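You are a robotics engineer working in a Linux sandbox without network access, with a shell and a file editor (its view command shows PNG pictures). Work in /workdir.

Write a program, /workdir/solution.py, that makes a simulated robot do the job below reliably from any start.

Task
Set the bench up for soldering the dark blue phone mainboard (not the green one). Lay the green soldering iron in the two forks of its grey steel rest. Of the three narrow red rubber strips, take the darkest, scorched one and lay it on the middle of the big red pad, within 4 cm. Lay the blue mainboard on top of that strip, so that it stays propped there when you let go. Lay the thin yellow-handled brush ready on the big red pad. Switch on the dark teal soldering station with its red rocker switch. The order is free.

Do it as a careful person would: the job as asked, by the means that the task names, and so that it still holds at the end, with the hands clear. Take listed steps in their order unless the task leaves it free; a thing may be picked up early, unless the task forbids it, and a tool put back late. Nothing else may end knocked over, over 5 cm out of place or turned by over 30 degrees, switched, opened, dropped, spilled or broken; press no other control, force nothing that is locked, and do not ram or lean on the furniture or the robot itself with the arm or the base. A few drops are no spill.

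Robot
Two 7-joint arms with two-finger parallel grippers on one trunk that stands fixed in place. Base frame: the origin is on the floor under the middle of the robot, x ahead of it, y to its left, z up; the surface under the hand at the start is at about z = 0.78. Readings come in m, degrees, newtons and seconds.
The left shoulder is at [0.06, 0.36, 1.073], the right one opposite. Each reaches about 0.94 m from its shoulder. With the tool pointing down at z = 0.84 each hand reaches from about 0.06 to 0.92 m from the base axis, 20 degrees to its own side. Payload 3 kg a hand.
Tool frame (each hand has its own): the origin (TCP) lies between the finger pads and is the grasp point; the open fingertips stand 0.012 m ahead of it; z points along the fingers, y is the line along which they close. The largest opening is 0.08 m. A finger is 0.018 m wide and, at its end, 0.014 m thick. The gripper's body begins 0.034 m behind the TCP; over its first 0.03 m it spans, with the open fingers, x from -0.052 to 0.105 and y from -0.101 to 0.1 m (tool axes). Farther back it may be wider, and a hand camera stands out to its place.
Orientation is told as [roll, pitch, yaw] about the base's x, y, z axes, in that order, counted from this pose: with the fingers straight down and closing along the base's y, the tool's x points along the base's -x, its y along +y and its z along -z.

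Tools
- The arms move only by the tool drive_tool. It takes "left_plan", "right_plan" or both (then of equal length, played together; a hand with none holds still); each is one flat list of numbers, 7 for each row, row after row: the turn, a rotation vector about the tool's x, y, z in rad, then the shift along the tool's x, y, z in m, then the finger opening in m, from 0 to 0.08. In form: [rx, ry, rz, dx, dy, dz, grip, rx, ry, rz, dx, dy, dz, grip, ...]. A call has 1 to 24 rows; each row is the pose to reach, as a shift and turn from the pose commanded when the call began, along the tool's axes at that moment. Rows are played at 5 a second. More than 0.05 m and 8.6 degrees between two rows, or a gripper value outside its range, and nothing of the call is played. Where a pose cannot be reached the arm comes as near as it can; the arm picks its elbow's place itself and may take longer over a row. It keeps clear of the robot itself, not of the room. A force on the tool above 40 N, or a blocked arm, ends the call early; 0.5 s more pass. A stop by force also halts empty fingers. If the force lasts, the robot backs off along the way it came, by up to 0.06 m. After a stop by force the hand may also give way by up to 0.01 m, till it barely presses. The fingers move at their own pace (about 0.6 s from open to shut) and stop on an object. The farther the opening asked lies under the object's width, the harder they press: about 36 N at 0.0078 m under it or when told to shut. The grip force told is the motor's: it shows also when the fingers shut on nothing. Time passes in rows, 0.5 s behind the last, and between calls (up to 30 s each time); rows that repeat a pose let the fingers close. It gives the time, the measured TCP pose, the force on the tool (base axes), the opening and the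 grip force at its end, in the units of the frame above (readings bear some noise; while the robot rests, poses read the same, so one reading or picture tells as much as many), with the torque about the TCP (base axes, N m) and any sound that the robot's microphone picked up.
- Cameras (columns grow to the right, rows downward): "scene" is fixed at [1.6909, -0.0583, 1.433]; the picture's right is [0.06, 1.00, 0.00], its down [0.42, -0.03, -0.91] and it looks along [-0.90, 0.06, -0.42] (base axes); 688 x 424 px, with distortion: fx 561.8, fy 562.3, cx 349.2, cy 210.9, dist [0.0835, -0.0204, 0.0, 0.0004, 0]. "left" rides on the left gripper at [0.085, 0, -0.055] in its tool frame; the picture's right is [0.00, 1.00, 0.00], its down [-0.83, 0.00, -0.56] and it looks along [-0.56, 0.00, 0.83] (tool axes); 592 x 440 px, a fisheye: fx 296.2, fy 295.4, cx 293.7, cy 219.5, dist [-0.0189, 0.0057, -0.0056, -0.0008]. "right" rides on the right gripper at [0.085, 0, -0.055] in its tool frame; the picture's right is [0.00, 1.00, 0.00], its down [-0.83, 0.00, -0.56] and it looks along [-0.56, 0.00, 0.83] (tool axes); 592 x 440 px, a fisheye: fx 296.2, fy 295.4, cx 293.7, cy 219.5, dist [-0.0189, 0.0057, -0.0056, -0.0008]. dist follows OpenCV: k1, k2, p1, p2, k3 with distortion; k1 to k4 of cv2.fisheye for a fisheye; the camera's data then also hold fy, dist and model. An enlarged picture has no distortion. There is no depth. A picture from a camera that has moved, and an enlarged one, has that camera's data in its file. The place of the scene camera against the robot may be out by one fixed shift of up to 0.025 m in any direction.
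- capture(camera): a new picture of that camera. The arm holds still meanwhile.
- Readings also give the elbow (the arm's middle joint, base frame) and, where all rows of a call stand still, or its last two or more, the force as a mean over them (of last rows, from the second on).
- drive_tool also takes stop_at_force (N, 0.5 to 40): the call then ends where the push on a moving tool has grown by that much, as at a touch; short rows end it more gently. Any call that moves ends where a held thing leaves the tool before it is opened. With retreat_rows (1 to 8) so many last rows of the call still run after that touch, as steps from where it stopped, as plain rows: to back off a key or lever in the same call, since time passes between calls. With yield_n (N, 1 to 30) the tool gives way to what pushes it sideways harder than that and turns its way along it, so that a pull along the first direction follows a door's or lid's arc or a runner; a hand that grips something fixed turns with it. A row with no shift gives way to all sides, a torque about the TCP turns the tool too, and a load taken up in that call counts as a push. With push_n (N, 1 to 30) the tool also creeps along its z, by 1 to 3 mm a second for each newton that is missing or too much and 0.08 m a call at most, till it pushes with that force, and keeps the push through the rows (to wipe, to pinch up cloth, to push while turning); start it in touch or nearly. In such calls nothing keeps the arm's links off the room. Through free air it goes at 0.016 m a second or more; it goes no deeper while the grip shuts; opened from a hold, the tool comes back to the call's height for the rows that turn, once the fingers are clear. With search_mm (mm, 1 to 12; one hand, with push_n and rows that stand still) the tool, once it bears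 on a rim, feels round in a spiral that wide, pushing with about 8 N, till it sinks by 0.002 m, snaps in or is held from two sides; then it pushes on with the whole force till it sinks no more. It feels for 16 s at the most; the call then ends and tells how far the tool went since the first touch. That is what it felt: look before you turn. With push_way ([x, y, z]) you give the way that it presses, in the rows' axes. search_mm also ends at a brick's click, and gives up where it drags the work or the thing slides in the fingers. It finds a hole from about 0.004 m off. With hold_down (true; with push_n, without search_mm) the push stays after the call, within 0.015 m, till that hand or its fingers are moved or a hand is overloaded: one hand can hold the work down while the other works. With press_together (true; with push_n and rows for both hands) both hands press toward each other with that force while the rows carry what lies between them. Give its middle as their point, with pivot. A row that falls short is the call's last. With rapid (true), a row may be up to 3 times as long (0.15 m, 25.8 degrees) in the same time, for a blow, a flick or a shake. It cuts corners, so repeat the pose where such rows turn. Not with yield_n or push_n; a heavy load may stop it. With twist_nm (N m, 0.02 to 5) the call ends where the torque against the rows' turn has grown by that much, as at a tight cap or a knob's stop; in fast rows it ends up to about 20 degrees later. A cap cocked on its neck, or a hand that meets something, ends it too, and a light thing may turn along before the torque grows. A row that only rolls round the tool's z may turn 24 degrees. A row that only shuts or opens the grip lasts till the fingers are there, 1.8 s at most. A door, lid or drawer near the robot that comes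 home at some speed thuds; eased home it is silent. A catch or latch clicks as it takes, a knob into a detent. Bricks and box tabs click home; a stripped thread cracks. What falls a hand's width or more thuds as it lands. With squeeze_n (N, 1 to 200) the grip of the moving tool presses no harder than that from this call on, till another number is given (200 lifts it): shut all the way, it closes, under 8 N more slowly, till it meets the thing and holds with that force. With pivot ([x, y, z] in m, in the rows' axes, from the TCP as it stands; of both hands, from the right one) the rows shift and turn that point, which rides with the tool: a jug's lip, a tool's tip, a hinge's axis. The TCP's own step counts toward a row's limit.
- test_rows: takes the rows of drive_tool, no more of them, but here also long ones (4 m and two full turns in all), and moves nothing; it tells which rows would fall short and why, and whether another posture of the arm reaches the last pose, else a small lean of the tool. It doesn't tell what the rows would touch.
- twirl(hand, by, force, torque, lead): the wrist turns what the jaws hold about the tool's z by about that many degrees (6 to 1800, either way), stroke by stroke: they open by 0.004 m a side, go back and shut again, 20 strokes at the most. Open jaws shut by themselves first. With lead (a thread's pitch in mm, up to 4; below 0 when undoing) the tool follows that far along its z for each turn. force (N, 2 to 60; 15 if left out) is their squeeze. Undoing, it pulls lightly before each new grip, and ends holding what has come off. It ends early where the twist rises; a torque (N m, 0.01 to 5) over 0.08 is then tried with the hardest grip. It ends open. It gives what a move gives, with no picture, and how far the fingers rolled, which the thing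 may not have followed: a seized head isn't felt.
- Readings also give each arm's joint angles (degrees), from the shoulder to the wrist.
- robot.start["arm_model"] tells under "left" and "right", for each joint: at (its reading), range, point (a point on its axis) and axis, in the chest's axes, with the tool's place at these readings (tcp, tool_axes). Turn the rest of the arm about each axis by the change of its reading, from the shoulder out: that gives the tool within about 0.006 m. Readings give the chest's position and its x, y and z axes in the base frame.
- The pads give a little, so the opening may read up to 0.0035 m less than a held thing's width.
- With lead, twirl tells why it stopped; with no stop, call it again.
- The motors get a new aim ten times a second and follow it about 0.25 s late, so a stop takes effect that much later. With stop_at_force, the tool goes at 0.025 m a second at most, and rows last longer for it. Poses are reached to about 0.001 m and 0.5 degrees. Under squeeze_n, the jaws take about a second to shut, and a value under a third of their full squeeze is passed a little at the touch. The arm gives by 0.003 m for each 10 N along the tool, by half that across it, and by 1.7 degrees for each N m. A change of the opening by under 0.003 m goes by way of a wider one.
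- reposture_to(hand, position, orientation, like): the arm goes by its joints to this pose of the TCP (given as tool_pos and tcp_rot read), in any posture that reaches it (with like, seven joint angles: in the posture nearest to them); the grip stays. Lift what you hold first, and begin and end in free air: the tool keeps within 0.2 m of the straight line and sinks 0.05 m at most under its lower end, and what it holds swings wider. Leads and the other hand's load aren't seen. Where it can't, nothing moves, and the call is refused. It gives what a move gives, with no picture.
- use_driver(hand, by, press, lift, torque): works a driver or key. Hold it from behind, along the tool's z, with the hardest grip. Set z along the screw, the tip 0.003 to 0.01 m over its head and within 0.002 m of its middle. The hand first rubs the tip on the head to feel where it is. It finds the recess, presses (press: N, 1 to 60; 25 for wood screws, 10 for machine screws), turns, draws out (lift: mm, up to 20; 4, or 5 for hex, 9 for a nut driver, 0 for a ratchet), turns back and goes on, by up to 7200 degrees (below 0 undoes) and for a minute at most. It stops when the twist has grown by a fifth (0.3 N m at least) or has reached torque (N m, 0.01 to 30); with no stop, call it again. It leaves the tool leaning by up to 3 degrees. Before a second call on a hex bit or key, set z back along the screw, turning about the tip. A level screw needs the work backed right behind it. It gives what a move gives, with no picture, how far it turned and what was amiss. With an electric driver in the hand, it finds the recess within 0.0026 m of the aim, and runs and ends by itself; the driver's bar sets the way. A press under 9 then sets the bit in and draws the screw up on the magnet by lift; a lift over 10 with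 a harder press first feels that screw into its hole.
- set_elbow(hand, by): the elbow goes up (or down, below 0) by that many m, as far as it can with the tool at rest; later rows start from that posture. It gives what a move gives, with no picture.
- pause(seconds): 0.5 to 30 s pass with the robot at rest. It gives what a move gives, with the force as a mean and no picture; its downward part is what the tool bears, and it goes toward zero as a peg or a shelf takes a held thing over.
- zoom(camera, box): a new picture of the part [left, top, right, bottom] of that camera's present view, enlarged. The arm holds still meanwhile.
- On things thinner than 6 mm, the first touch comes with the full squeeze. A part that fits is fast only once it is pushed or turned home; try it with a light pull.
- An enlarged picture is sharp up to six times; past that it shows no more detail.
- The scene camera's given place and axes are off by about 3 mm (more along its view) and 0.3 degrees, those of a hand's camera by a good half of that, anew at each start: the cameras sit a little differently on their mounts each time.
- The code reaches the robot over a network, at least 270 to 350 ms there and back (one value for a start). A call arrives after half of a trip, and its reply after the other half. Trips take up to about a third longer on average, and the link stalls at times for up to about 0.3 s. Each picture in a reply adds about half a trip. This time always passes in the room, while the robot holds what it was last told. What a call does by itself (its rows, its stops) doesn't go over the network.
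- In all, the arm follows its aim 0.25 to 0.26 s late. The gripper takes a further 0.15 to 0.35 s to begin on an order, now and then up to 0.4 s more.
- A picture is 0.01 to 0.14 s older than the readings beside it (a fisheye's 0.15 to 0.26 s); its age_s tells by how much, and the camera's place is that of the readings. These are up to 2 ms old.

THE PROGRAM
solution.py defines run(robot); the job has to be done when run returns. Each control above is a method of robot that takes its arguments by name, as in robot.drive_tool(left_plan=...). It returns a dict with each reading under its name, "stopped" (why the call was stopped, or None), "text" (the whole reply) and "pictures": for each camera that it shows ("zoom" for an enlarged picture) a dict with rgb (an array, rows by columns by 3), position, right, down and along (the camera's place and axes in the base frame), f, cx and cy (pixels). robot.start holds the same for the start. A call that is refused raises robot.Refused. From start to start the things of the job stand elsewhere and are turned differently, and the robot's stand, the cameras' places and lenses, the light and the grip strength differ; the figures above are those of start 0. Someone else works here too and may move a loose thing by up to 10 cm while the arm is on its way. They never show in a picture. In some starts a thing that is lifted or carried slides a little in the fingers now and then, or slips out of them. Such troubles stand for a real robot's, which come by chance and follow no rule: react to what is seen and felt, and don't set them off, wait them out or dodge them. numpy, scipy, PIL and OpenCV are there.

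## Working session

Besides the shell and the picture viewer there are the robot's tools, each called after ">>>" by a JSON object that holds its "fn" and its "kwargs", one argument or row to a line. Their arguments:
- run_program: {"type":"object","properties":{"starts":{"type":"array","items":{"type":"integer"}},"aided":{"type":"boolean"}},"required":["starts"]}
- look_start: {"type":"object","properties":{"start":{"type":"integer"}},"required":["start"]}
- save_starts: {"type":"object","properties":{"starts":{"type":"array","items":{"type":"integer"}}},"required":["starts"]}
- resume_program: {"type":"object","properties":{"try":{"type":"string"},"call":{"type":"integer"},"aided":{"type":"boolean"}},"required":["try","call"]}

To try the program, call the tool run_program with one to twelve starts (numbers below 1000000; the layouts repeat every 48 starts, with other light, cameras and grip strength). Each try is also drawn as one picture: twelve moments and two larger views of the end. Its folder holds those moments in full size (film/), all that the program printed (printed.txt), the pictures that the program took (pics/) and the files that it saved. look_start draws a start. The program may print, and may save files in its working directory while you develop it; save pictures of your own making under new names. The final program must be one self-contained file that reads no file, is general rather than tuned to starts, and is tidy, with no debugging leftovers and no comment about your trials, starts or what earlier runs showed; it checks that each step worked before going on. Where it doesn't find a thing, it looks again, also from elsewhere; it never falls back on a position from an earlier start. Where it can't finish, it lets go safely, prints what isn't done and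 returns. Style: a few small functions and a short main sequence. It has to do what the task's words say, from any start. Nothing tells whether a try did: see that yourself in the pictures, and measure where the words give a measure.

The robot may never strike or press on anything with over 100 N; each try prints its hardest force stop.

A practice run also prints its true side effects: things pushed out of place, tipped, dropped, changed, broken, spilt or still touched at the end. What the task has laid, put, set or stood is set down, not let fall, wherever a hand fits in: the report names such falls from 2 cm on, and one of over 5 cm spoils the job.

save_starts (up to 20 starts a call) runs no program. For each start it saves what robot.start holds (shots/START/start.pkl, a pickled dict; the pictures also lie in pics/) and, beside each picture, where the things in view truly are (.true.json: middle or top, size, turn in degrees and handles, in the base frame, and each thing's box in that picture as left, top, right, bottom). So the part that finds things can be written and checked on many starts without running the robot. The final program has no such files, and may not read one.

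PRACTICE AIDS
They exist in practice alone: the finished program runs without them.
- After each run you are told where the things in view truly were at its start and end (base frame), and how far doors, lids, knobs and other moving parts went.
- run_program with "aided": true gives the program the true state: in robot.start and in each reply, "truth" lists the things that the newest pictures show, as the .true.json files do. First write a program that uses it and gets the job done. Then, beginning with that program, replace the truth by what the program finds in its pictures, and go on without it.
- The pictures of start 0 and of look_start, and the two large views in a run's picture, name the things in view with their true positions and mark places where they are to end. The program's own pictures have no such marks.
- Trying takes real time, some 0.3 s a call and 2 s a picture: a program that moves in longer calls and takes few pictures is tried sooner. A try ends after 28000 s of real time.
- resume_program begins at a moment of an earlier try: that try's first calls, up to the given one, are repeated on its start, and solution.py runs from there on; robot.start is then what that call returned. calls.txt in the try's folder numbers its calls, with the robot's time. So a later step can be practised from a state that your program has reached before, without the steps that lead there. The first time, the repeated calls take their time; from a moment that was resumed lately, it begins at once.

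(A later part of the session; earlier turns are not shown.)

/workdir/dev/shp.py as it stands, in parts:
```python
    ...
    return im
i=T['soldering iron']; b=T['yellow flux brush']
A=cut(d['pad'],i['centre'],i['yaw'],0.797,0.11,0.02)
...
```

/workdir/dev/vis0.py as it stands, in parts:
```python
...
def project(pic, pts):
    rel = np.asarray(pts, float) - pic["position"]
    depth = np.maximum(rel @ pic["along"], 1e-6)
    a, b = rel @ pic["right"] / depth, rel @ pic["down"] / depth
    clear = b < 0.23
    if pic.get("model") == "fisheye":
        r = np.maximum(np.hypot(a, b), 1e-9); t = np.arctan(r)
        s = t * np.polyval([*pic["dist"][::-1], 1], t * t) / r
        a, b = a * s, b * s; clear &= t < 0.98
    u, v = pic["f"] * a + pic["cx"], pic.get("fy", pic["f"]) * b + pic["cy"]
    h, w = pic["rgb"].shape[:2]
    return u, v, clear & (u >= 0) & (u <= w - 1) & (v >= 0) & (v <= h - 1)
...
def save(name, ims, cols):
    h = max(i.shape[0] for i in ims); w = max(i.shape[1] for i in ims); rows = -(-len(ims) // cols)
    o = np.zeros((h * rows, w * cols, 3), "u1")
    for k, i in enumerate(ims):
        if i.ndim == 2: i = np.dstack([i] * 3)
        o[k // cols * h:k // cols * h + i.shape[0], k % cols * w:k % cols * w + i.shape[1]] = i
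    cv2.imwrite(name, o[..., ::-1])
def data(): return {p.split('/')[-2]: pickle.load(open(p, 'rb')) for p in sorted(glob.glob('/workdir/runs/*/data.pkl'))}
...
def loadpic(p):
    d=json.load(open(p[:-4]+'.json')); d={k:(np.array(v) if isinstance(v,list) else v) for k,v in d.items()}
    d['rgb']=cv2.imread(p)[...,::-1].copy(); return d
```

View /workdir/pics/a.png

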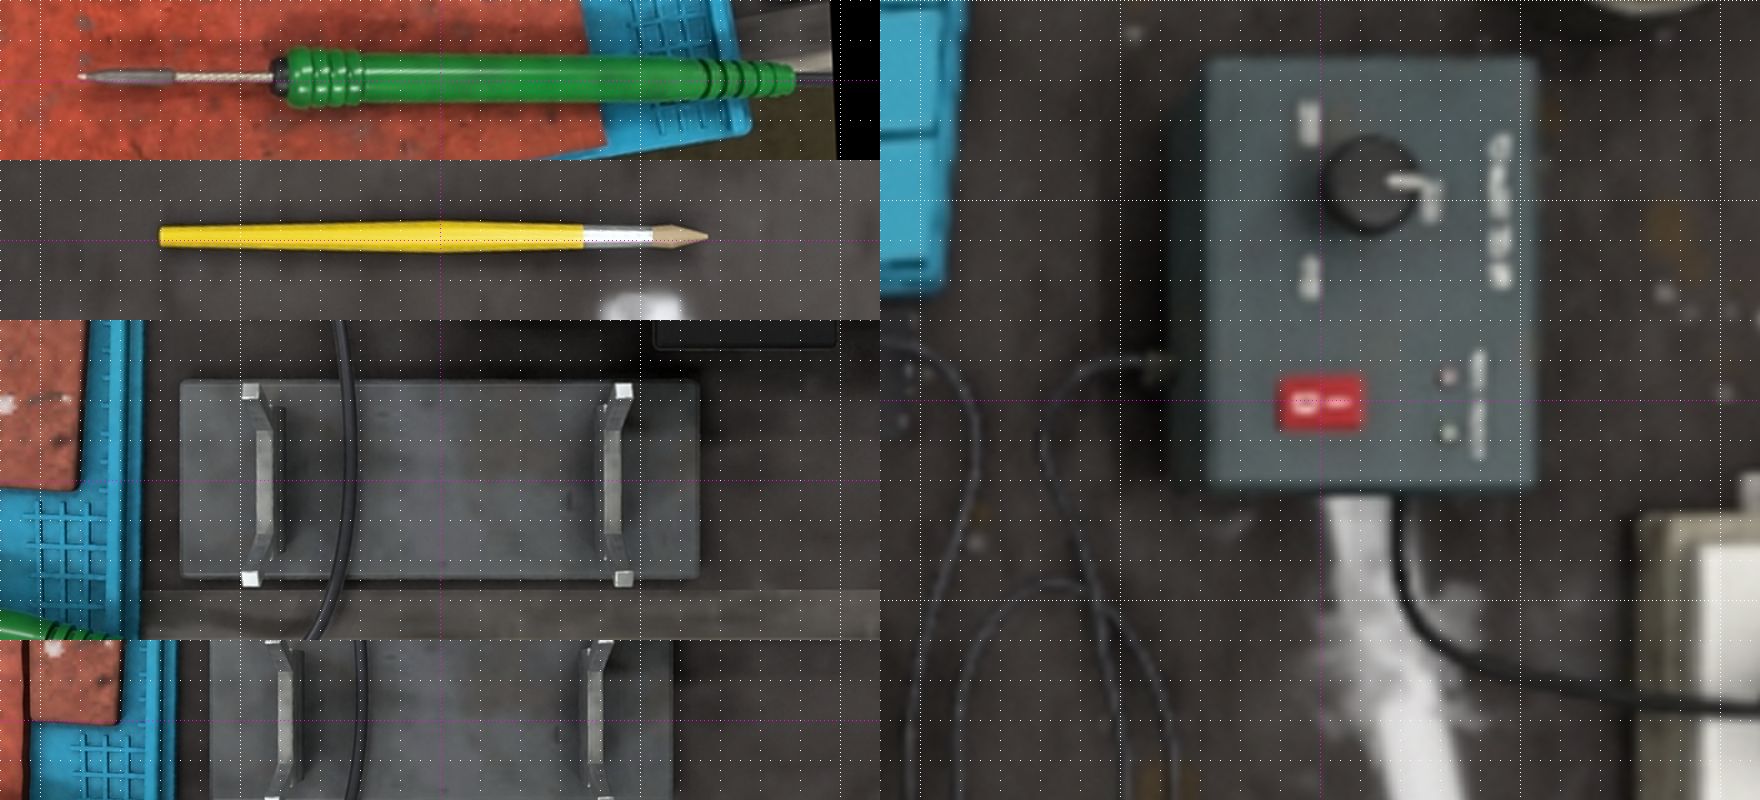

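View /workdir/pics/b.png

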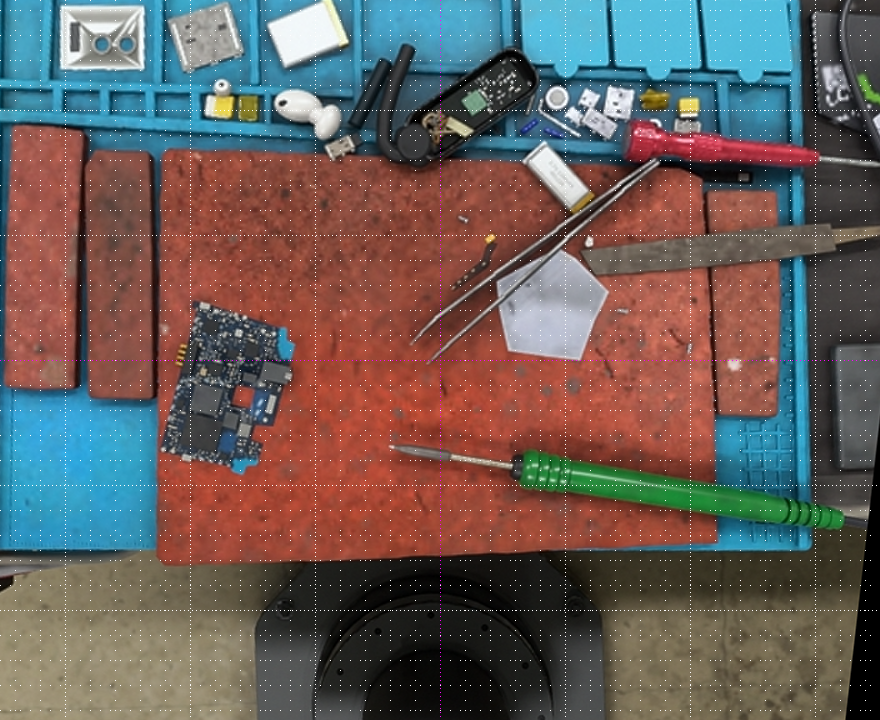

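```bash
cd /workdir
cat > dev/p1_vision.py <<'E'
"""Set the bench up for soldering the blue mainboard.

The left hand carries the things and the right hand works the switch. Things are found by fitting
their outlines to top views from the hand cameras, and every step is checked in a new picture.
Lengths are in metres and angles in degrees, in the base frame unless said otherwise.
"""
from collections import namedtuple

import cv2
import numpy as np
from scipy import ndimage
from scipy.spatial.transform import Rotation

TABLE = 0.78

Place = namedtuple("Place", "xy yaw")
Part = namedtuple("Part", "height outline colour", defaults=[None])
Thing = namedtuple("Thing", "name parts least_fit")


# ---------------------------------------------------------------- what the things look like

def box(length, width, x=0.0, y=0.0):
    return np.array([[-1, -1], [1, -1], [1, 1], [-1, 1]]) * [length / 2, width / 2] + [x, y]


def millimetres(*numbers):
    return np.reshape(numbers, (-1, 2)) / 1000


def rod(*numbers):
    """Outline of a round thing from pairs of (position along it, radius) in millimetres."""
    side = millimetres(*numbers)
    return np.vstack([side, side[::-1] * [1, -1]])


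def tint(hues, saturations, values=(0.12, 1)):
    def mask(rgb):
        hue, saturation, value = cv2.split(cv2.cvtColor(rgb, cv2.COLOR_RGB2HSV))
        return (((hue - hues[0]) % 360 <= hues[1] - hues[0])
                & (saturations[0] <= saturation) & (saturation <= saturations[1])
                & (values[0] <= value) & (value <= values[1]))
    return mask


red = tint((-20, 22), (0.22, 1))
yellow = tint((40, 62), (0.4, 1), (0.35, 1))
green = tint((90, 165), (0.4, 1))
cyan = tint((180, 205), (0.45, 1), (0.3, 1))
navy = tint((170, 260), (0.1, 1), (0.05, 0.5))
teal = tint((130, 220), (0.05, 0.4), (0.15, 0.55))


def scorched(rgb):
    """Above zero for rubber that is much darker and duller than the rest, else below."""
    rubber = red(rgb)
    glow = cv2.GaussianBlur(rgb[..., 0] - rgb[..., 2], None, 1)
    usual = np.percentile(glow[rubber], 70) if rubber.any() else 1
    return rubber * np.clip((0.8 - glow / usual) / 0.15, -1, 1)


PAD = Thing("big red pad", [Part(0.008, millimetres(
    -112, 84, 0, 80, 105, 72, 111, -73, 0, -78, -113, -82), red)], 0.4)
STRIP = Thing("scorched strip", [Part(0.012, box(0.098, 0.027), scorched)], 0.3)
BOARD = Thing("blue mainboard", [Part(0.010, millimetres(
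    -30, 21, -29, -7, -31, -13, -26, -17, -17, -17, -16, -12, -11, -12, -9, -19, 6, -18, 8, -21,
    13, -22, 15, -20, 24, -20, 25, -16, 29, -15, 31, 23), navy)], 0.4)
IRON = Thing("soldering iron", [
    Part(0.017, rod(-50, 7.5, -32, 7.5, -30, 6, 52, 5.5, 77, 3.5), green),
    Part(0.012, rod(-100, 1.5, -54, 1.5))], 0.4)
BRUSH = Thing("yellow brush", [
    Part(0.005, rod(-68, 2.4, 1, 4, 37, 2.7), yellow),
    Part(0.004, rod(38, 2.6, 59, 2.6, 68, 0))], 0.4)
FORKS = [(-0.04, 0.0), (0.04, 0.0)]
REST = Thing("iron's rest", [Part(0.005, box(0.13, 0.05))]
             + [Part(0.024, box(0.004, 0.026, *fork)) for fork in FORKS], 0.4)
SWITCH = Thing("station's switch", [
    Part(0.048, box(0.083, 0.108, 0.0135, 0.033), teal),
    Part(0.053, box(0.020, 0.013), red)], 0.4)


# ---------------------------------------------------------------- seeing

def placed(points, place):
    """Points of a thing's own frame, with the thing lying at the place."""
    cos, sin = np.cos(np.radians(place.yaw)), np.sin(np.radians(place.yaw))
    return np.asarray(points) @ np.array([[cos, sin], [-sin, cos]]) + place.xy


def relative(points, place):
    """Points of the base frame in the frame of a thing lying at the place."""
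    return placed(np.asarray(points) - place.xy, Place(0, -place.yaw))


def project(picture, points):
    """Columns and rows of points in a hand camera's picture, and which of them it shows."""
    rays = np.asarray(points) - picture["position"]
    depth = np.maximum(rays @ picture["along"], 1e-6)
    x, y = rays @ picture["right"] / depth, rays @ picture["down"] / depth
    slope = np.maximum(np.hypot(x, y), 1e-9)
    shown = (y < 0.23) & (slope < 1.5)  # above the fingers and inside the lens
    if picture.get("model") == "fisheye":
        angle = np.arctan(slope)
        scale = angle * np.polyval([*picture["dist"][::-1], 1], angle ** 2) / slope
        x, y = x * scale, y * scale
    column = picture["cx"] + x * picture["f"]
    row = picture["cy"] + y * picture.get("fy", picture["f"])
    rows, columns = picture["rgb"].shape[:2]
    shown &= (column >= 0) & (column <= columns - 1) & (row >= 0) & (row <= rows - 1)
    return np.float32(column), np.float32(row), shown


def grid(centre, cells, step):
    offsets = np.arange(-cells, cells + 1) * step
    return np.dstack(np.meshgrid(offsets, offsets, indexing="ij")) + centre


def top_view(picture, xy, height):
    """The picture's colours (0 to 1) at a grid of points at a height over the table."""
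    column, row, shown = project(picture, np.dstack([xy, np.full(xy.shape[:2], TABLE + height)]))
    stride = np.median(np.hypot(np.diff(column), np.diff(row)))
    smooth = cv2.GaussianBlur(np.float32(picture["rgb"]) / 255, None, np.clip(0.35 * stride, 0.3, 3))
    return cv2.remap(smooth, column, row, cv2.INTER_LINEAR, borderMode=cv2.BORDER_REPLICATE), shown


def features(rgb, shown, colour):
    """Per cell: the direction of the edge there (as a doubled angle) and the wanted colour."""
    logs, tensor = np.log(rgb + 0.03), 0
    for plane in (logs.mean(axis=2), logs[..., 0] - logs[..., 2]):
        dx, dy = np.gradient(plane)
        tensor = tensor + np.dstack([dx * dx - dy * dy, 2 * dx * dy, dx * dx + dy * dy])
    tensor = cv2.GaussianBlur(tensor, None, 1)
    edges = tensor[..., :2] / (tensor[..., 2:] + 0.04 ** 2)
    wanted = colour(rgb) if colour else np.zeros(shown.shape)
    return np.float32(np.dstack([edges, wanted]) * shown[..., None])


def area(outline, cells, step):
    """Mask of an outline on a grid round the origin."""
    corners = np.int32((outline[:, ::-1] / step + cells) * 16)
    return cv2.fillPoly(np.zeros((2 * cells + 1,) * 2, np.uint8), [corners], 1, shift=4)


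def stencil(outline, cells, step):
    """Weights on the features: edges along the outline, the colour inside it and not round it."""
    weights = np.zeros((2 * cells + 1, 2 * cells + 1, 3), np.float32)
    sides = np.roll(outline, -1, axis=0) - outline
    counts = np.int32(np.hypot(*sides.T) / step * 2) + 1
    spots = np.repeat(sides / counts[:, None], counts, axis=0).cumsum(axis=0) + outline[0]
    angles = np.repeat(2 * np.arctan2(sides[:, 1], sides[:, 0]), counts)
    np.add.at(weights, tuple(np.int32(np.rint(spots / step) + cells).T),
              np.c_[-np.cos(angles), -np.sin(angles), 0 * angles] / len(spots))
    inside = area(outline, cells, step)
    rim = cv2.dilate(inside, np.ones((7, 7))) - inside
    weights[..., 2] = inside / inside.sum() - 0.5 * rim / rim.sum()
    return weights


def best_fit(picture, thing, centre, reach, step, yaws):
    """The place within reach of the centre where the thing fits the picture best, and how well."""
    size = int(max(np.hypot(*part.outline.T).max() for part in thing.parts) / step) + 5
    cells, fits = int(reach / step), 0
    for part in thing.parts:
        view = top_view(picture, grid(centre, cells + size, step), part.height)
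        image = features(*view, part.colour)
        stencils = (stencil(placed(part.outline, Place(0, yaw)), size, step) for yaw in yaws)
        fits = fits + np.array([cv2.matchTemplate(image, s, cv2.TM_CCORR) for s in stencils])
    turn, i, j = np.unravel_index(fits.argmax(), fits.shape)
    cues = sum(2 if part.colour else 1 for part in thing.parts)
    return Place(grid(centre, cells, step)[i, j], yaws[turn]), fits.max() / cues


def find(picture, thing, centre, reach):
    """Where the picture shows the thing within reach of the centre, or None."""
    rough, _ = best_fit(picture, thing, centre, reach, 0.002, np.arange(-180, 180, 4))
    yaws = rough.yaw + np.r_[-4:4.1:0.5, 176:184.1:0.5]
    place, fit = best_fit(picture, thing, rough.xy, 0.035, 0.0007, yaws)
    return place if fit >= thing.least_fit else None
E
cat > dev/t1.py <<'E'
from p1_vision import *
import vis0,time,sys
NAMES={PAD.name:'red soldering pad',STRIP.name:'scorched rubber block',BOARD.name:'blue phone mainboard',IRON.name:'soldering iron',BRUSH.name:'yellow flux brush',REST.name:'iron rest',SWITCH.name:'soldering station switch'}
def find2(picture, thing, centre, reach):
    rough, f0 = best_fit(picture, thing, centre, reach, 0.002, np.arange(-180, 180, 4))
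    yaws = rough.yaw + np.r_[-4:4.1:0.5, 176:184.1:0.5]
    place, fit = best_fit(picture, thing, rough.xy, 0.035, 0.0007, yaws)
    return place,f0,fit
if __name__=='__main__':
  D=vis0.data()
  for th,views in [(PAD,'survey pad far'),(STRIP,'survey pad rest'),(BOARD,'survey pad far'),(IRON,'survey pad far'),(REST,'survey rest far'),(SWITCH,'sw_far survey far'),(BRUSH,'far brush0 brush survey')]:
    for v in views.split():
        out=[]
        for k,d in D.items():
            t=d['truth'][NAMES[th.name]]; c=np.array(t.get('centre',t.get('top')))[:2]; p=d[v]; t0=time.time()
            pl,f0,f=find2(p,th,p['position'][:2],0.3 if p.get('model') else 0.15)
            if th is IRON: c=placed([0.012,0],Place(c,t['yaw']))
            e=(pl.xy-c)*1000
            out.append('(%4.0f,%4.0f,%4.0f) %.2f %.2f'%(*e,(pl.yaw-t.get('yaw',0)+180)%360-180,f0,f))
        print(th.name[:9].ljust(9),v.ljust(7),' | '.join(out),'%.1fs'%(time.time()-t0))
E
cd dev && python t1.py
```

```text
big red p survey  (  -1,  -1,   0) 0.70 0.67 | (  -2,  -3,   0) 0.66 0.64 | (   2,  -3,   0) 0.67 0.67 | (  -0,  -4,   0) 0.67 0.66 2.6s
big red p pad     (   0,   0,   0) 0.71 0.70 | (  -1,  -3,   0) 0.69 0.70 | (   2,  -3,   0) 0.69 0.71 | (  -0,  -1,   0) 0.70 0.71 1.5s
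big red p far     ( 348, 541, -90) 0.19 0.16 | ( 321, 537, -91) 0.31 0.27 | ( 296, 376,  94) 0.21 0.15 | ( 332, 526,  96) 0.17 0.14 2.5s
scorched  survey  (   1,  -0,-179) 0.75 0.68 | (   1,  -3,-180) 0.79 0.75 | (   3,  -3,  -0) 0.71 0.64 | (   1,  -4,-180) 0.75 0.68 2.5s
scorched  pad     (   1,   1,-180) 0.78 0.73 | (   0,  -3, 180) 0.82 0.83 | (   2,  -2,-180) 0.77 0.75 | (   1,  -4,-180) 0.80 0.74 0.6s
scorched  rest    ( -52,-249,-179) 0.42 0.38 | ( -52,-251, 178) 0.44 0.41 | ( -52,-254,-180) 0.42 0.39 | ( -53,-254,-180) 0.40 0.40 0.6s
blue main survey  (   1,  -2,  -2) 0.53 0.57 | (  -1,   1,  -2) 0.51 0.58 | ( 198,-213,   8) 0.49 0.48 | (   1,  -5,  -2) 0.49 0.51 1.8s
blue main pad     (   1,  -1,  -2) 0.51 0.51 | (  -1,   1,  -4) 0.48 0.46 | (   4,  -1,  -2) 0.44 0.45 | (   0,  -4,  -2) 0.44 0.45 0.5s
blue main far     ( 496,  -2, 106) 0.50 0.48 | ( 516,   8, -86) 0.54 0.50 | ( 497,-194,-176) 0.52 0.40 | ( 518,  22, -76) 0.45 0.41 1.8s
soldering survey  (   0,  -1,   0) 0.74 0.77 | (  -1,  -2,   0) 0.74 0.76 | (   2,  -3,   0) 0.72 0.74 | (   1,  -3,   0) 0.71 0.74 3.9s
soldering pad     (  -0,   0,   0) 0.75 0.80 | (  -1,  -0,   0) 0.75 0.79 | (   2,  -2,   0) 0.75 0.79 | (   1,   1,   0) 0.74 0.78 2.6s
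soldering far     ( 208,  62,   5) 0.49 0.41 | ( 480, 603,   1) 0.47 0.37 | ( 455, 501, 176) 0.48 0.37 | ( 219, 133,   6) 0.50 0.39 3.6s
iron's re survey  (   1,  -0,-180) 0.65 0.72 | (  -1,  -1,  -0) 0.61 0.66 | (   3,  -1,-180) 0.64 0.67 | (   1,   1,-180) 0.61 0.65 4.7s
iron's re rest    (   1,   1,   0) 0.67 0.79 | (  -1,  -1,   0) 0.67 0.78 | (   1,  -3,   0) 0.67 0.77 | (  -1,  -2,   0) 0.66 0.74 2.4s
iron's re far     ( 164, 341,  -4) 0.53 0.55 | ( 374, 604,-178) 0.55 0.48 | ( 406, 493,   2) 0.50 0.44 | ( 378, 602,  -8) 0.50 0.39 4.4s
station's sw_far  (  -2,  -1,  -2) 0.80 0.77 | (  -2,  -0,  -2) 0.80 0.76 | (  -4,  -2,  -2) 0.75 0.72 | (  -2,   0,  -2) 0.77 0.76 4.8s
station's survey  (-186,  80,  88) 0.45 0.41 | (  -2,  -3,  -2) 0.61 0.58 | (-179,  66,  88) 0.45 0.40 | (-180,  80,  88) 0.44 0.41 4.6s
station's far     (  59, 517,  90) 0.29 0.26 | (  73, 461, -90) 0.27 0.24 | (  34,  67, 180) 0.34 0.27 | (  67, 459, -90) 0.31 0.30 5.0s
yellow br far     (  -1,  -0,  -0) 0.74 0.79 | (  -1,  -2,   1) 0.67 0.71 | (   1,  -2,   0) 0.78 0.71 | (   1,  -1,   0) 0.81 0.88 3.7s
yellow br brush0  (  -2,   2,   0) 0.78 0.87 | (  -2,  -3,   1) 0.74 0.82 | (  -2,   1,   0) 0.80 0.85 | (   0,  -1,   0) 0.81 0.88 2.7s
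yellow br brush   (  -2,   1,   0) 0.80 0.90 | (  -0,  -1,   0) 0.77 0.84 | (  -2,   1,   0) 0.81 0.90 | (   1,  -0,   0) 0.81 0.89 1.6s
yellow br survey  (-454,  12, 172) 0.53 0.52 | (-472,-288, -90) 0.53 0.41 | (-615,-335, -40) 0.53 0.45 | (-425,-131,  -2) 0.53 0.44 3.2s
```

```bash
cd /workdir/dev && cat > t2.py <<'E'
from p1_vision import *
import vis0
D=vis0.data(); ims=[]
def board(rgb):
    grey=cv2.GaussianBlur(rgb.min(axis=2),None,0.5)
    return tint((195,250),(0.25,1),(0.05,0.5))(rgb)
for k,d in D.items():
    c=np.array(d['truth']['blue phone mainboard']['centre'][:2])
    rgb,sh=top_view(d['pad'],grid(c,130,0.0004),0.01); ims+=[np.uint8(rgb*255),np.uint8(board(rgb))*255]
    rgb,sh=top_view(d['survey'],grid(c,50,0.001),0.01); ims+=[cv2.resize(np.uint8(rgb*255),(261,261),interpolation=0),cv2.resize(np.uint8(board(rgb))*255,(261,261),interpolation=0)]
    rgb,sh=top_view(d['survey'],grid(np.array([0.5,0.0]),130,0.004),0.01); ims+=[np.uint8(rgb*255),np.uint8(board(rgb))*255]
vis0.save('../pics/a.png',ims,6)
E
python t2.py
```

```text
(no output)
```

View /workdir/pics/a.png

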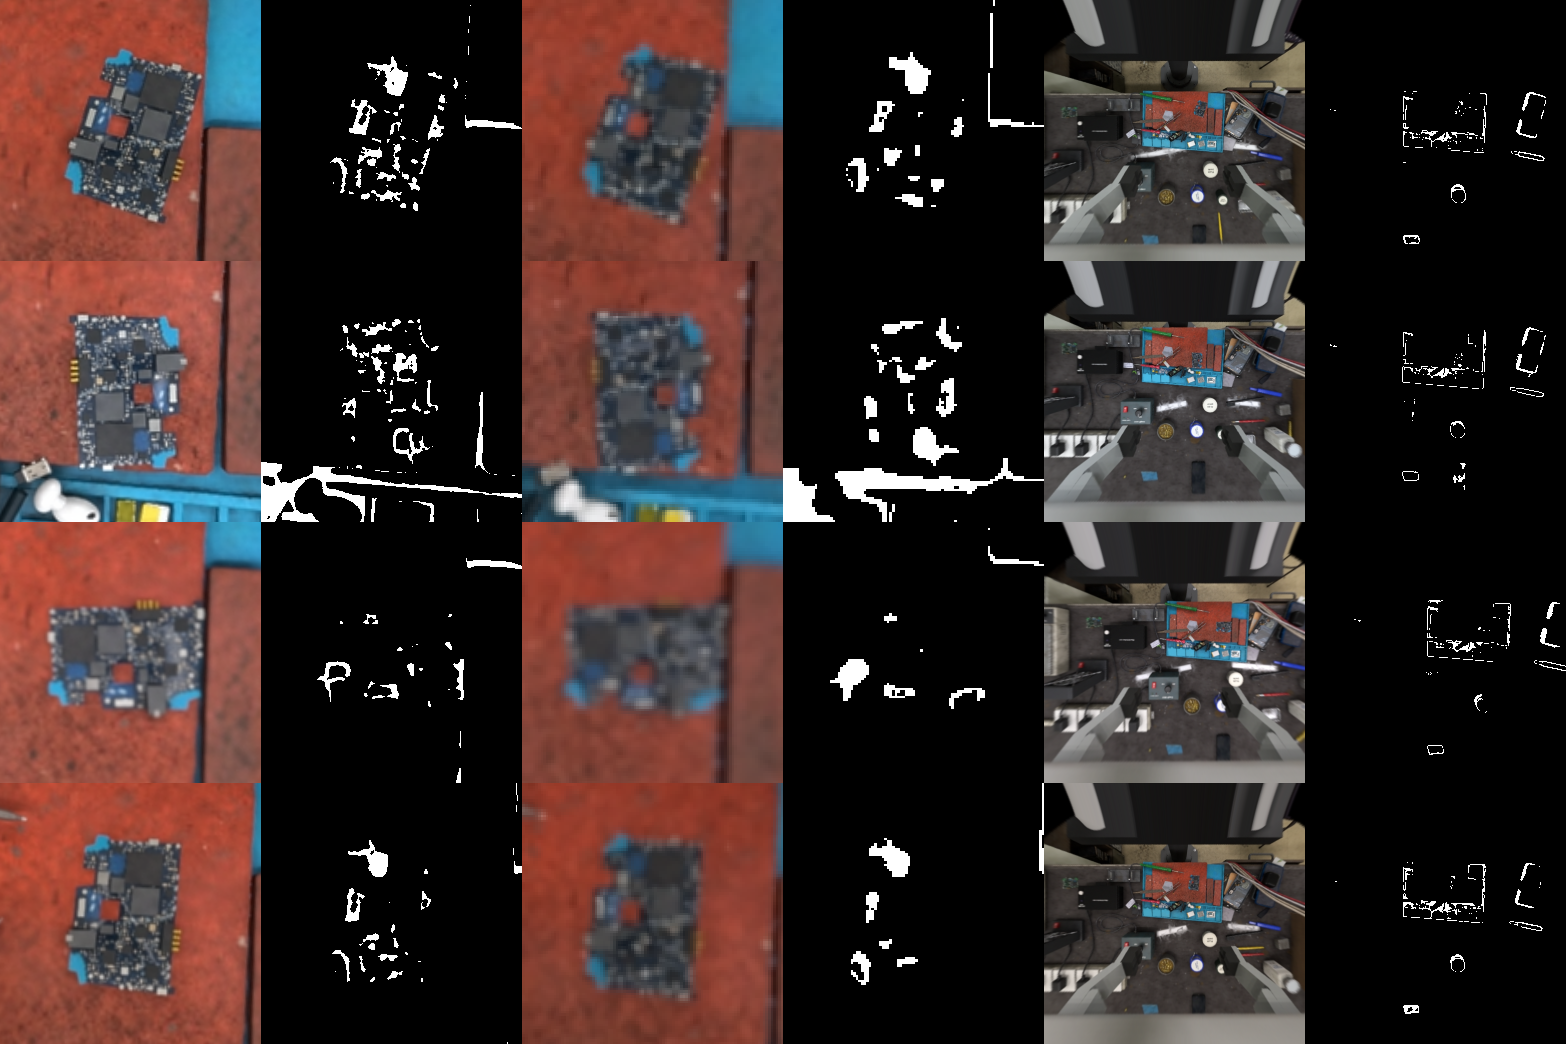

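```bash
cd /workdir/dev && cat > t2.py <<'E'
from p1_vision import *
import vis0,glob
p=vis0.loadpic(sorted(glob.glob('../runs/003_start0/pics/*zoom.png'))[1])
xy=placed(grid(np.zeros(2),400,0.0001),Place(np.array([0.351,0.098]),22))
rgb,_=top_view(p,xy,0.009); im=np.uint8(rgb*255).transpose(1,0,2)[::-1].copy()
for k in range(0,801,50): im[k,::(3 if k==400 else 8)]=(255,255,0); im[::(3 if k==400 else 8),k]=(255,255,0)
vis0.save('../pics/a.png',[im],1)
E
python t2.py
```

```text
(no output)
```

View /workdir/pics/a.png

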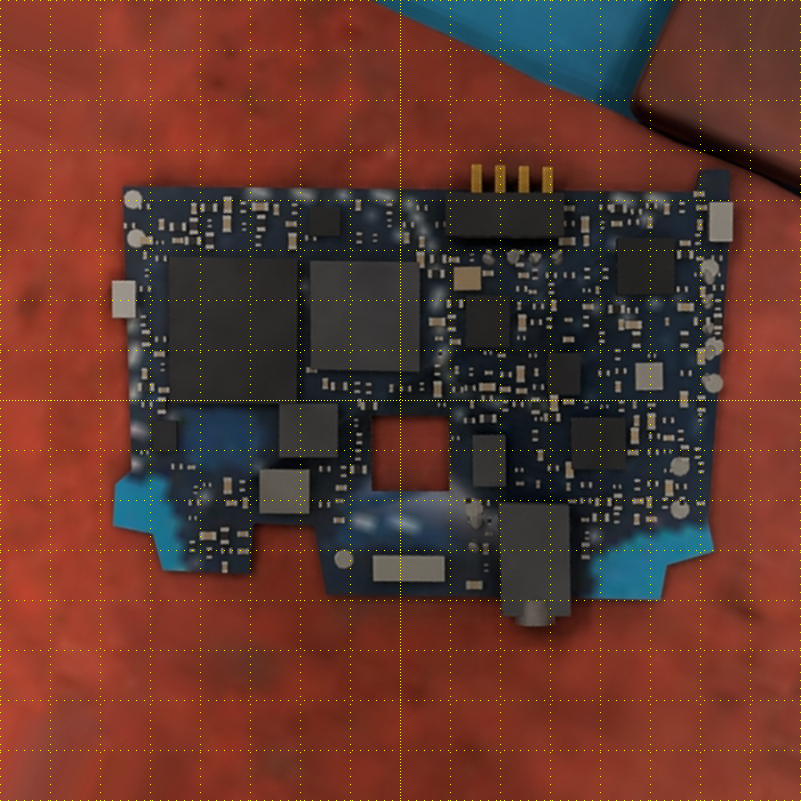

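```bash
cd /workdir/dev && cat > p1_vision.py <<'E'
"""Set the bench up for soldering the blue mainboard.

The left hand carries the things and the right hand works the switch. Things are found by fitting
their outlines to top views from the hand cameras, and every step is checked in a new picture.
Lengths are in metres and angles in degrees, in the base frame unless said otherwise.
"""
from collections import namedtuple
from itertools import product

import cv2
import numpy as np
from scipy import ndimage
from scipy.spatial.transform import Rotation

TABLE = 0.78

Place = namedtuple("Place", "xy yaw")
Cue = namedtuple("Cue", "height outline colour", defaults=[None])  # no colour: edges count
Thing = namedtuple("Thing", "name cues")


class Setback(Exception):
    """A step did not go as planned."""


# ---------------------------------------------------------------- what the things look like

def box(length, width, x=0.0, y=0.0):
    return np.array([[-1, -1], [1, -1], [1, 1], [-1, 1]]) * [length / 2, width / 2] + [x, y]


def polygon(*millimetres):
    return np.reshape(millimetres, (-1, 2)) / 1000


def rod(*millimetres):
    """Outline of a round thing, from pairs of a position along it and the radius there."""
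    side = polygon(*millimetres)
    return np.vstack([side, side[::-1] * [1, -1]])


def tint(hues, saturations, values=(0.12, 1)):
    def mask(rgb):
        hue, saturation, value = cv2.split(cv2.cvtColor(rgb, cv2.COLOR_RGB2HSV))
        return (((hue - hues[0]) % 360 <= hues[1] - hues[0])
                & (saturations[0] <= saturation) & (saturation <= saturations[1])
                & (values[0] <= value) & (value <= values[1]))
    return mask


red = tint((-20, 22), (0.25, 1))
yellow = tint((40, 62), (0.4, 1), (0.35, 1))
green = tint((90, 165), (0.4, 1))
cyan = tint((180, 208), (0.4, 1), (0.3, 1))
teal = tint((90, 250), (0.02, 0.45), (0.12, 0.6))
grey = tint((0, 360), (0, 0.3), (0, 1))


def navy(rgb):
    return (rgb.max(axis=2) < 0.6) & ~red(rgb) & ~cyan(rgb) & ~green(rgb)


def scorched(rgb):
    """Above zero for rubber that is much darker than the rest in the picture, below for the rest."""
    rubber = red(rgb)
    glow = cv2.GaussianBlur(rgb[..., 0] - rgb[..., 2], None, 1)
    usual = np.percentile(glow[rubber], 70) if rubber.any() else 1
    return rubber * np.clip((0.8 - glow / usual) / 0.15, -1, 1)


def coloured(height, outline, colour):
    return [Cue(height, outline), Cue(height, outline, colour)]


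PAD = Thing("big red pad", coloured(0.008, polygon(
    -112, 84, 0, 80, 105, 72, 111, -73, 0, -78, -113, -82), red))
STRIP = Thing("scorched strip", coloured(0.012, box(0.098, 0.027), scorched))
BOARD = Thing("blue mainboard", coloured(0.010, polygon(
    -30, 21, 31, 20, 29, -16, 24, -21, -9, -20, -10, -13, -17, -13, -17, -18, -26, -18, -30, -13), navy)
    + [Cue(0.010, box(0.004, 0.008, -0.027, -0.013), cyan),
       Cue(0.010, box(0.010, 0.005, 0.023, -0.017), cyan)])
IRON = Thing("soldering iron", coloured(0.017, rod(-51, 7.5, -33, 7.5, -31, 6, 52, 5.5, 76, 3.5), green)
             + [Cue(0.012, rod(-100, 1.5, -56, 1.5))])
BRUSH = Thing("yellow brush", coloured(0.005, rod(-68, 2.4, 1, 4, 37, 2.7), yellow)
              + [Cue(0.004, rod(38, 2.6, 59, 2.6, 68, 0))])
FORKS = [(-0.04, 0.0), (0.04, 0.0)]
REST = Thing("iron's rest", [Cue(0.005, box(0.13, 0.05))]
             + [Cue(0.027, box(0.004, 0.040, *fork)) for fork in FORKS])
SWITCH = Thing("station's switch", coloured(0.048, box(0.083, 0.108, 0.0135, 0.033), teal)
               + coloured(0.053, box(0.020, 0.013), red))


# ---------------------------------------------------------------- seeing

def placed(points, place):
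    """Points of a thing's own frame, with the thing lying at the place."""
    cos, sin = np.cos(np.radians(place.yaw)), np.sin(np.radians(place.yaw))
    return np.asarray(points) @ np.array([[cos, sin], [-sin, cos]]) + place.xy


def relative(points, place):
    """Points of the base frame in the frame of a thing lying at the place."""
    return placed(np.asarray(points) - place.xy, Place(0, -place.yaw))


def project(picture, points):
    """Columns and rows of points in a hand camera's picture, and which of them it shows."""
    rays = np.asarray(points) - picture["position"]
    depth = np.maximum(rays @ picture["along"], 1e-6)
    x, y = rays @ picture["right"] / depth, rays @ picture["down"] / depth
    slope = np.maximum(np.hypot(x, y), 1e-9)
    shown = (y < 0.23) & (slope < 1.5)  # above the fingers and inside the lens
    if picture.get("model") == "fisheye":
        angle = np.arctan(slope)
        scale = angle * np.polyval([*picture["dist"][::-1], 1], angle ** 2) / slope
        x, y = x * scale, y * scale
    column = picture["cx"] + x * picture["f"]
    row = picture["cy"] + y * picture.get("fy", picture["f"])
    rows, columns = picture["rgb"].shape[:2]
    shown &= (column >= 0) & (column <= columns - 1) & (row >= 0) & (row <= rows - 1)
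    return np.float32(column), np.float32(row), shown


def grid(centre, cells, step):
    offsets = np.arange(-cells, cells + 1) * step
    return np.dstack(np.meshgrid(offsets, offsets, indexing="ij")) + centre


def top_view(picture, xy, height, colour=None):
    """The picture (or where it has a colour) at a grid of points at a height over the table."""
    column, row, shown = project(picture, np.dstack([xy, np.full(xy.shape[:2], TABLE + height)]))
    image = np.float32(picture["rgb"]) / 255
    if colour:
        image = np.float32(colour(cv2.GaussianBlur(image, None, 0.6)))
    stride = np.median(np.hypot(np.diff(column), np.diff(row)))
    image = cv2.GaussianBlur(image, None, np.clip(0.35 * stride, 0.3, 3))
    return cv2.remap(image, column, row, cv2.INTER_LINEAR, borderMode=cv2.BORDER_REPLICATE), shown


def evidence(picture, xy, cue):
    """Per grid point: the cue's colour, or else the direction of the edge as a doubled angle."""
    view, shown = top_view(picture, xy, cue.height, cue.colour)
    if cue.colour:
        return view * shown
    logs, tensor = np.log(view + 0.03), 0
    for plane in (logs.mean(axis=2), logs[..., 0] - logs[..., 2]):
        dx, dy = np.gradient(plane)
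        tensor = tensor + np.dstack([dx * dx - dy * dy, 2 * dx * dy, dx * dx + dy * dy])
    tensor = cv2.GaussianBlur(tensor, None, 1)
    return np.float32(tensor[..., :2] / (tensor[..., 2:] + 0.04 ** 2) * shown[..., None])


def area(outline, cells, step):
    """Mask of an outline on a grid round the origin."""
    points = grid(0, cells, step)[..., None, :]
    starts, ends = outline - points, np.roll(outline, -1, axis=0) - points
    crossed = (starts[..., 1] > 0) != (ends[..., 1] > 0)
    ahead = (starts[..., 0] * ends[..., 1] > starts[..., 1] * ends[..., 0]) == (ends[..., 1] > 0)
    return np.float32((crossed & ahead).sum(axis=2) % 2)


def area(outline, cells, step):
    """Mask of an outline on a grid round the origin."""
    corners = np.int32((outline[:, ::-1] / step + cells) * 16)
    return cv2.fillPoly(np.zeros((2 * cells + 1,) * 2, np.float32), [corners], 1, shift=4)


def stencil(cue, yaw, cells, step):
    """Weights on the evidence: colour inside the outline and not round it, or edges along it."""
    outline = placed(cue.outline, Place(0, yaw))
    if cue.colour:
        inside = area(outline, cells, step)
        rim = cv2.dilate(inside, np.ones((7, 7))) - inside
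        return inside / inside.sum() - 0.4 * rim / rim.sum()
    sides = np.roll(outline, -1, axis=0) - outline
    counts = np.int32(np.hypot(*sides.T) / step * 2) + 1
    spots = np.repeat(sides / counts[:, None], counts, axis=0).cumsum(axis=0) + outline[0]
    angles = np.repeat(2 * np.arctan2(sides[:, 1], sides[:, 0]), counts)
    weights = np.zeros((2 * cells + 1, 2 * cells + 1, 2), np.float32)
    np.add.at(weights, tuple(np.int32(np.rint(spots / step) + cells).T),
              -np.c_[np.cos(angles), np.sin(angles)] / len(spots))
    return weights


def best_fit(picture, thing, centre, reach, step, yaws):
    """The place within reach of the centre where all cues of the thing fit best, and how well."""
    cells, fits = int(reach / step), 1
    for cue in thing.cues:
        size = int(np.hypot(*cue.outline.T).max() / step) + 5
        image = evidence(picture, grid(centre, cells + size, step), cue)
        fits = fits * np.array([cv2.matchTemplate(image, stencil(cue, yaw, size, step), cv2.TM_CCORR)
                                for yaw in yaws]).clip(0.01)
    turn, i, j = np.unravel_index(fits.argmax(), fits.shape)
    return Place(grid(centre, cells, step)[i, j], yaws[turn]), fits.max() ** (1 / len(thing.cues))


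def find(picture, thing, centre, reach):
    """Where the picture shows the thing within reach of the centre, or None."""
    rough, _ = best_fit(picture, thing, centre, reach, 0.0025, np.arange(-180, 180, 4))
    yaws = rough.yaw + np.r_[-4:5, 176:185]
    place, fit = best_fit(picture, thing, rough.xy, 0.035, 0.001, yaws)
    return place if fit > 0.35 else None
E
python - <<'E'
import re
s=open('p1_vision.py').read()
a=s.index('def area('); b=s.index('def area(',a+5)
open('p1_vision.py','w').write(s[:a]+s[b:])
E
sed -i 's/0.002, np.arange(-180, 180, 4))/0.0025, np.arange(-180, 180, 4))/; s/np.r_\[-4:4.1:0.5, 176:184.1:0.5\]/np.r_[-4:5,176:185]/; s/0.035, 0.0007/0.035, 0.001/; s/placed(\[0.012,0\]/placed([0.013,0]/' t1.py && python t1.py
```

```text
big red p survey  (  -0,  -1,   0) 0.70 0.71 | (  -1,  -2,   0) 0.66 0.68 | (   1,  -4,   0) 0.67 0.70 | (  -0,  -4,   0) 0.67 0.70 1.5s
big red p pad     (   0,  -0,   0) 0.72 0.73 | (  -1,  -3,   0) 0.70 0.73 | (   2,  -3,   0) 0.69 0.73 | (  -1,  -3,   0) 0.69 0.73 1.2s
big red p far     ( 272, 355,-178) 0.10 0.09 | ( 366, 339,   4) 0.11 0.11 | ( 330, 350, 178) 0.12 0.10 | ( 301, 348,  -1) 0.11 0.09 1.1s
scorched  survey  (   1,  -1,-179) 0.73 0.76 | (   1,  -3,-179) 0.76 0.78 | (   3,  -2,  -2) 0.73 0.70 | (   1,  -4,-179) 0.72 0.74 1.8s
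scorched  pad     (   1,  -1,-180) 0.77 0.82 | (   0,  -3,-180) 0.80 0.85 | (   2,  -3,-180) 0.74 0.78 | (   1,  -3,-179) 0.76 0.81 0.4s
scorched  rest    ( -51,-250,-180) 0.16 0.21 | ( -51,-273, 171) 0.17 0.15 | ( -49,-275, 171) 0.16 0.15 | ( -51,-275, 171) 0.16 0.15 0.4s
blue main survey  (   1,   1,   0) 0.59 0.69 | (   0,  -2,   1) 0.60 0.69 | (   1,  -2,   0) 0.58 0.65 | (   2,  -2,  -1) 0.54 0.65 1.5s
blue main pad     (   2,   0,  -2) 0.63 0.70 | (   0,  -1,   1) 0.57 0.67 | (   2,  -2,   1) 0.63 0.68 | (   0,  -2,   0) 0.59 0.70 0.5s
blue main far     ( 131, -85, 143) 0.45 0.41 | ( 191, 355,  94) 0.08 0.08 | ( 488,-199,  29) 0.38 0.38 | ( 181,  64, -90) 0.36 0.34 1.5s
soldering survey  (  -0,  -1,   0) 0.68 0.77 | (  -1,  -3,   0) 0.68 0.76 | (   2,  -3,   1) 0.68 0.74 | (   1,  -3,   0) 0.67 0.73 1.7s
soldering pad     (   0,   0,   0) 0.68 0.79 | (  -1,  -0,   0) 0.68 0.78 | (   3,  -1,   0) 0.68 0.78 | (   0,  -2,   0) 0.67 0.77 1.1s
soldering far     ( 218, 169,-173) 0.18 0.16 | ( 481, 603,   1) 0.17 0.16 | ( 489, 108,  24) 0.17 0.14 | ( 220, 143,-174) 0.18 0.16 2.0s
iron's re survey  (   0,   2,  -1) 0.50 0.52 | (  -1,   1,  -1) 0.48 0.45 | (   3,   0,  -1) 0.52 0.55 | (   2,   3,  -1) 0.49 0.45 3.9s
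iron's re rest    (   1,   0,-179) 0.58 0.64 | (  -0,  -2,   1) 0.58 0.65 | (   2,  -3,-179) 0.57 0.64 | (   0, -22,   1) 0.56 0.62 1.0s
iron's re far     ( 168, 345,  -6) 0.48 0.54 | ( 374, 603,-177) 0.52 0.48 | ( 406, 491,-177) 0.47 0.43 | ( 388, 630,  -7) 0.43 0.35 3.8s
station's sw_far  (  -2,  -2,  -1) 0.73 0.80 | (  -2,  -0,  -1) 0.77 0.80 | (  -4,  -1,  -1) 0.74 0.77 | (  -2,   1,  -1) 0.75 0.80 2.5s
station's survey  (-229,  75,-176) 0.32 0.32 | (  -2,  -2,  -1) 0.60 0.62 | (-166, 307, 178) 0.32 0.29 | (-193, 329,  -1) 0.28 0.29 2.5s
station's far     (  62, 468, -78) 0.15 0.16 | (  75, 443, -75) 0.21 0.19 | (  32,  83,-179) 0.17 0.13 | (  69, 443, -84) 0.14 0.15 2.4s
yellow br far     (  -1,  -0,   0) 0.70 0.77 | (  -2,  -2,   1) 0.61 0.69 | (   0,  -2,   1) 0.76 0.76 | (   1,  -1,   0) 0.73 0.85 1.6s
yellow br brush0  (  -3,   1,   0) 0.74 0.85 | (  -2,  -2,   1) 0.68 0.79 | (  -2,   1,   0) 0.78 0.85 | (   1,  -1,   0) 0.74 0.85 1.6s
yellow br brush   (  -2,   1,   0) 0.71 0.88 | (  -1,  -1,   0) 0.67 0.81 | (  -2,   0,   0) 0.75 0.89 | (   1,  -0,   0) 0.71 0.87 0.8s
yellow br survey  (-380, -91,  67) 0.24 0.25 | (-424,-500,  77) 0.24 0.24 | (-363,-346, -60) 0.24 0.24 | (-167,-212,-163) 0.23 0.22 1.6s
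```

```bash
cd /workdir/dev && cat > t2.py <<'E'
from p1_vision import *
import vis0,glob
D=vis0.data(); ims=[]
def steel(rgb):
    light=np.log(rgb.mean(axis=2)+0.03)
    return grey(rgb)*np.clip((light-cv2.GaussianBlur(light,None,6))/0.15,-1,1)
for k,d in D.items():
    c=np.array(d['truth']['iron rest']['top'][:2])
    for v in('rest','survey'):
        rgb,sh=top_view(d[v],grid(c,130,0.0007),0.024); ims+=[np.uint8(rgb*255)]
        rgb,sh=top_view(d[v],grid(c,130,0.0007),0.024,steel); ims+=[np.uint8(rgb*127+128)]
vis0.save('../pics/a.png',ims,4)
E
python t2.py; ls ../runs/00[67]_start0/pics | grep png | tr '\n' ' '
```

```text
000_left.png 000_right.png 000_scene.png 006_left.png 010_left.png 012_left.png 016_left.png 017_scene.png 019_left.png 023_left.png 030_left.png 032_left.png 035_left.png 039_left.png 044_left.png 050_left.png 054_left.png 061_left.png 063_left.png 066_left.png 067_left.png 074_left.png 083_left.png 087_left.png 092_left.png 094_zoom.png 098_zoom.png 104_left.png 108_left.png 115_left.png 117_zoom.png 121_zoom.png 127_right.png 130_zoom.png 131_right.png 135_zoom.png 
```

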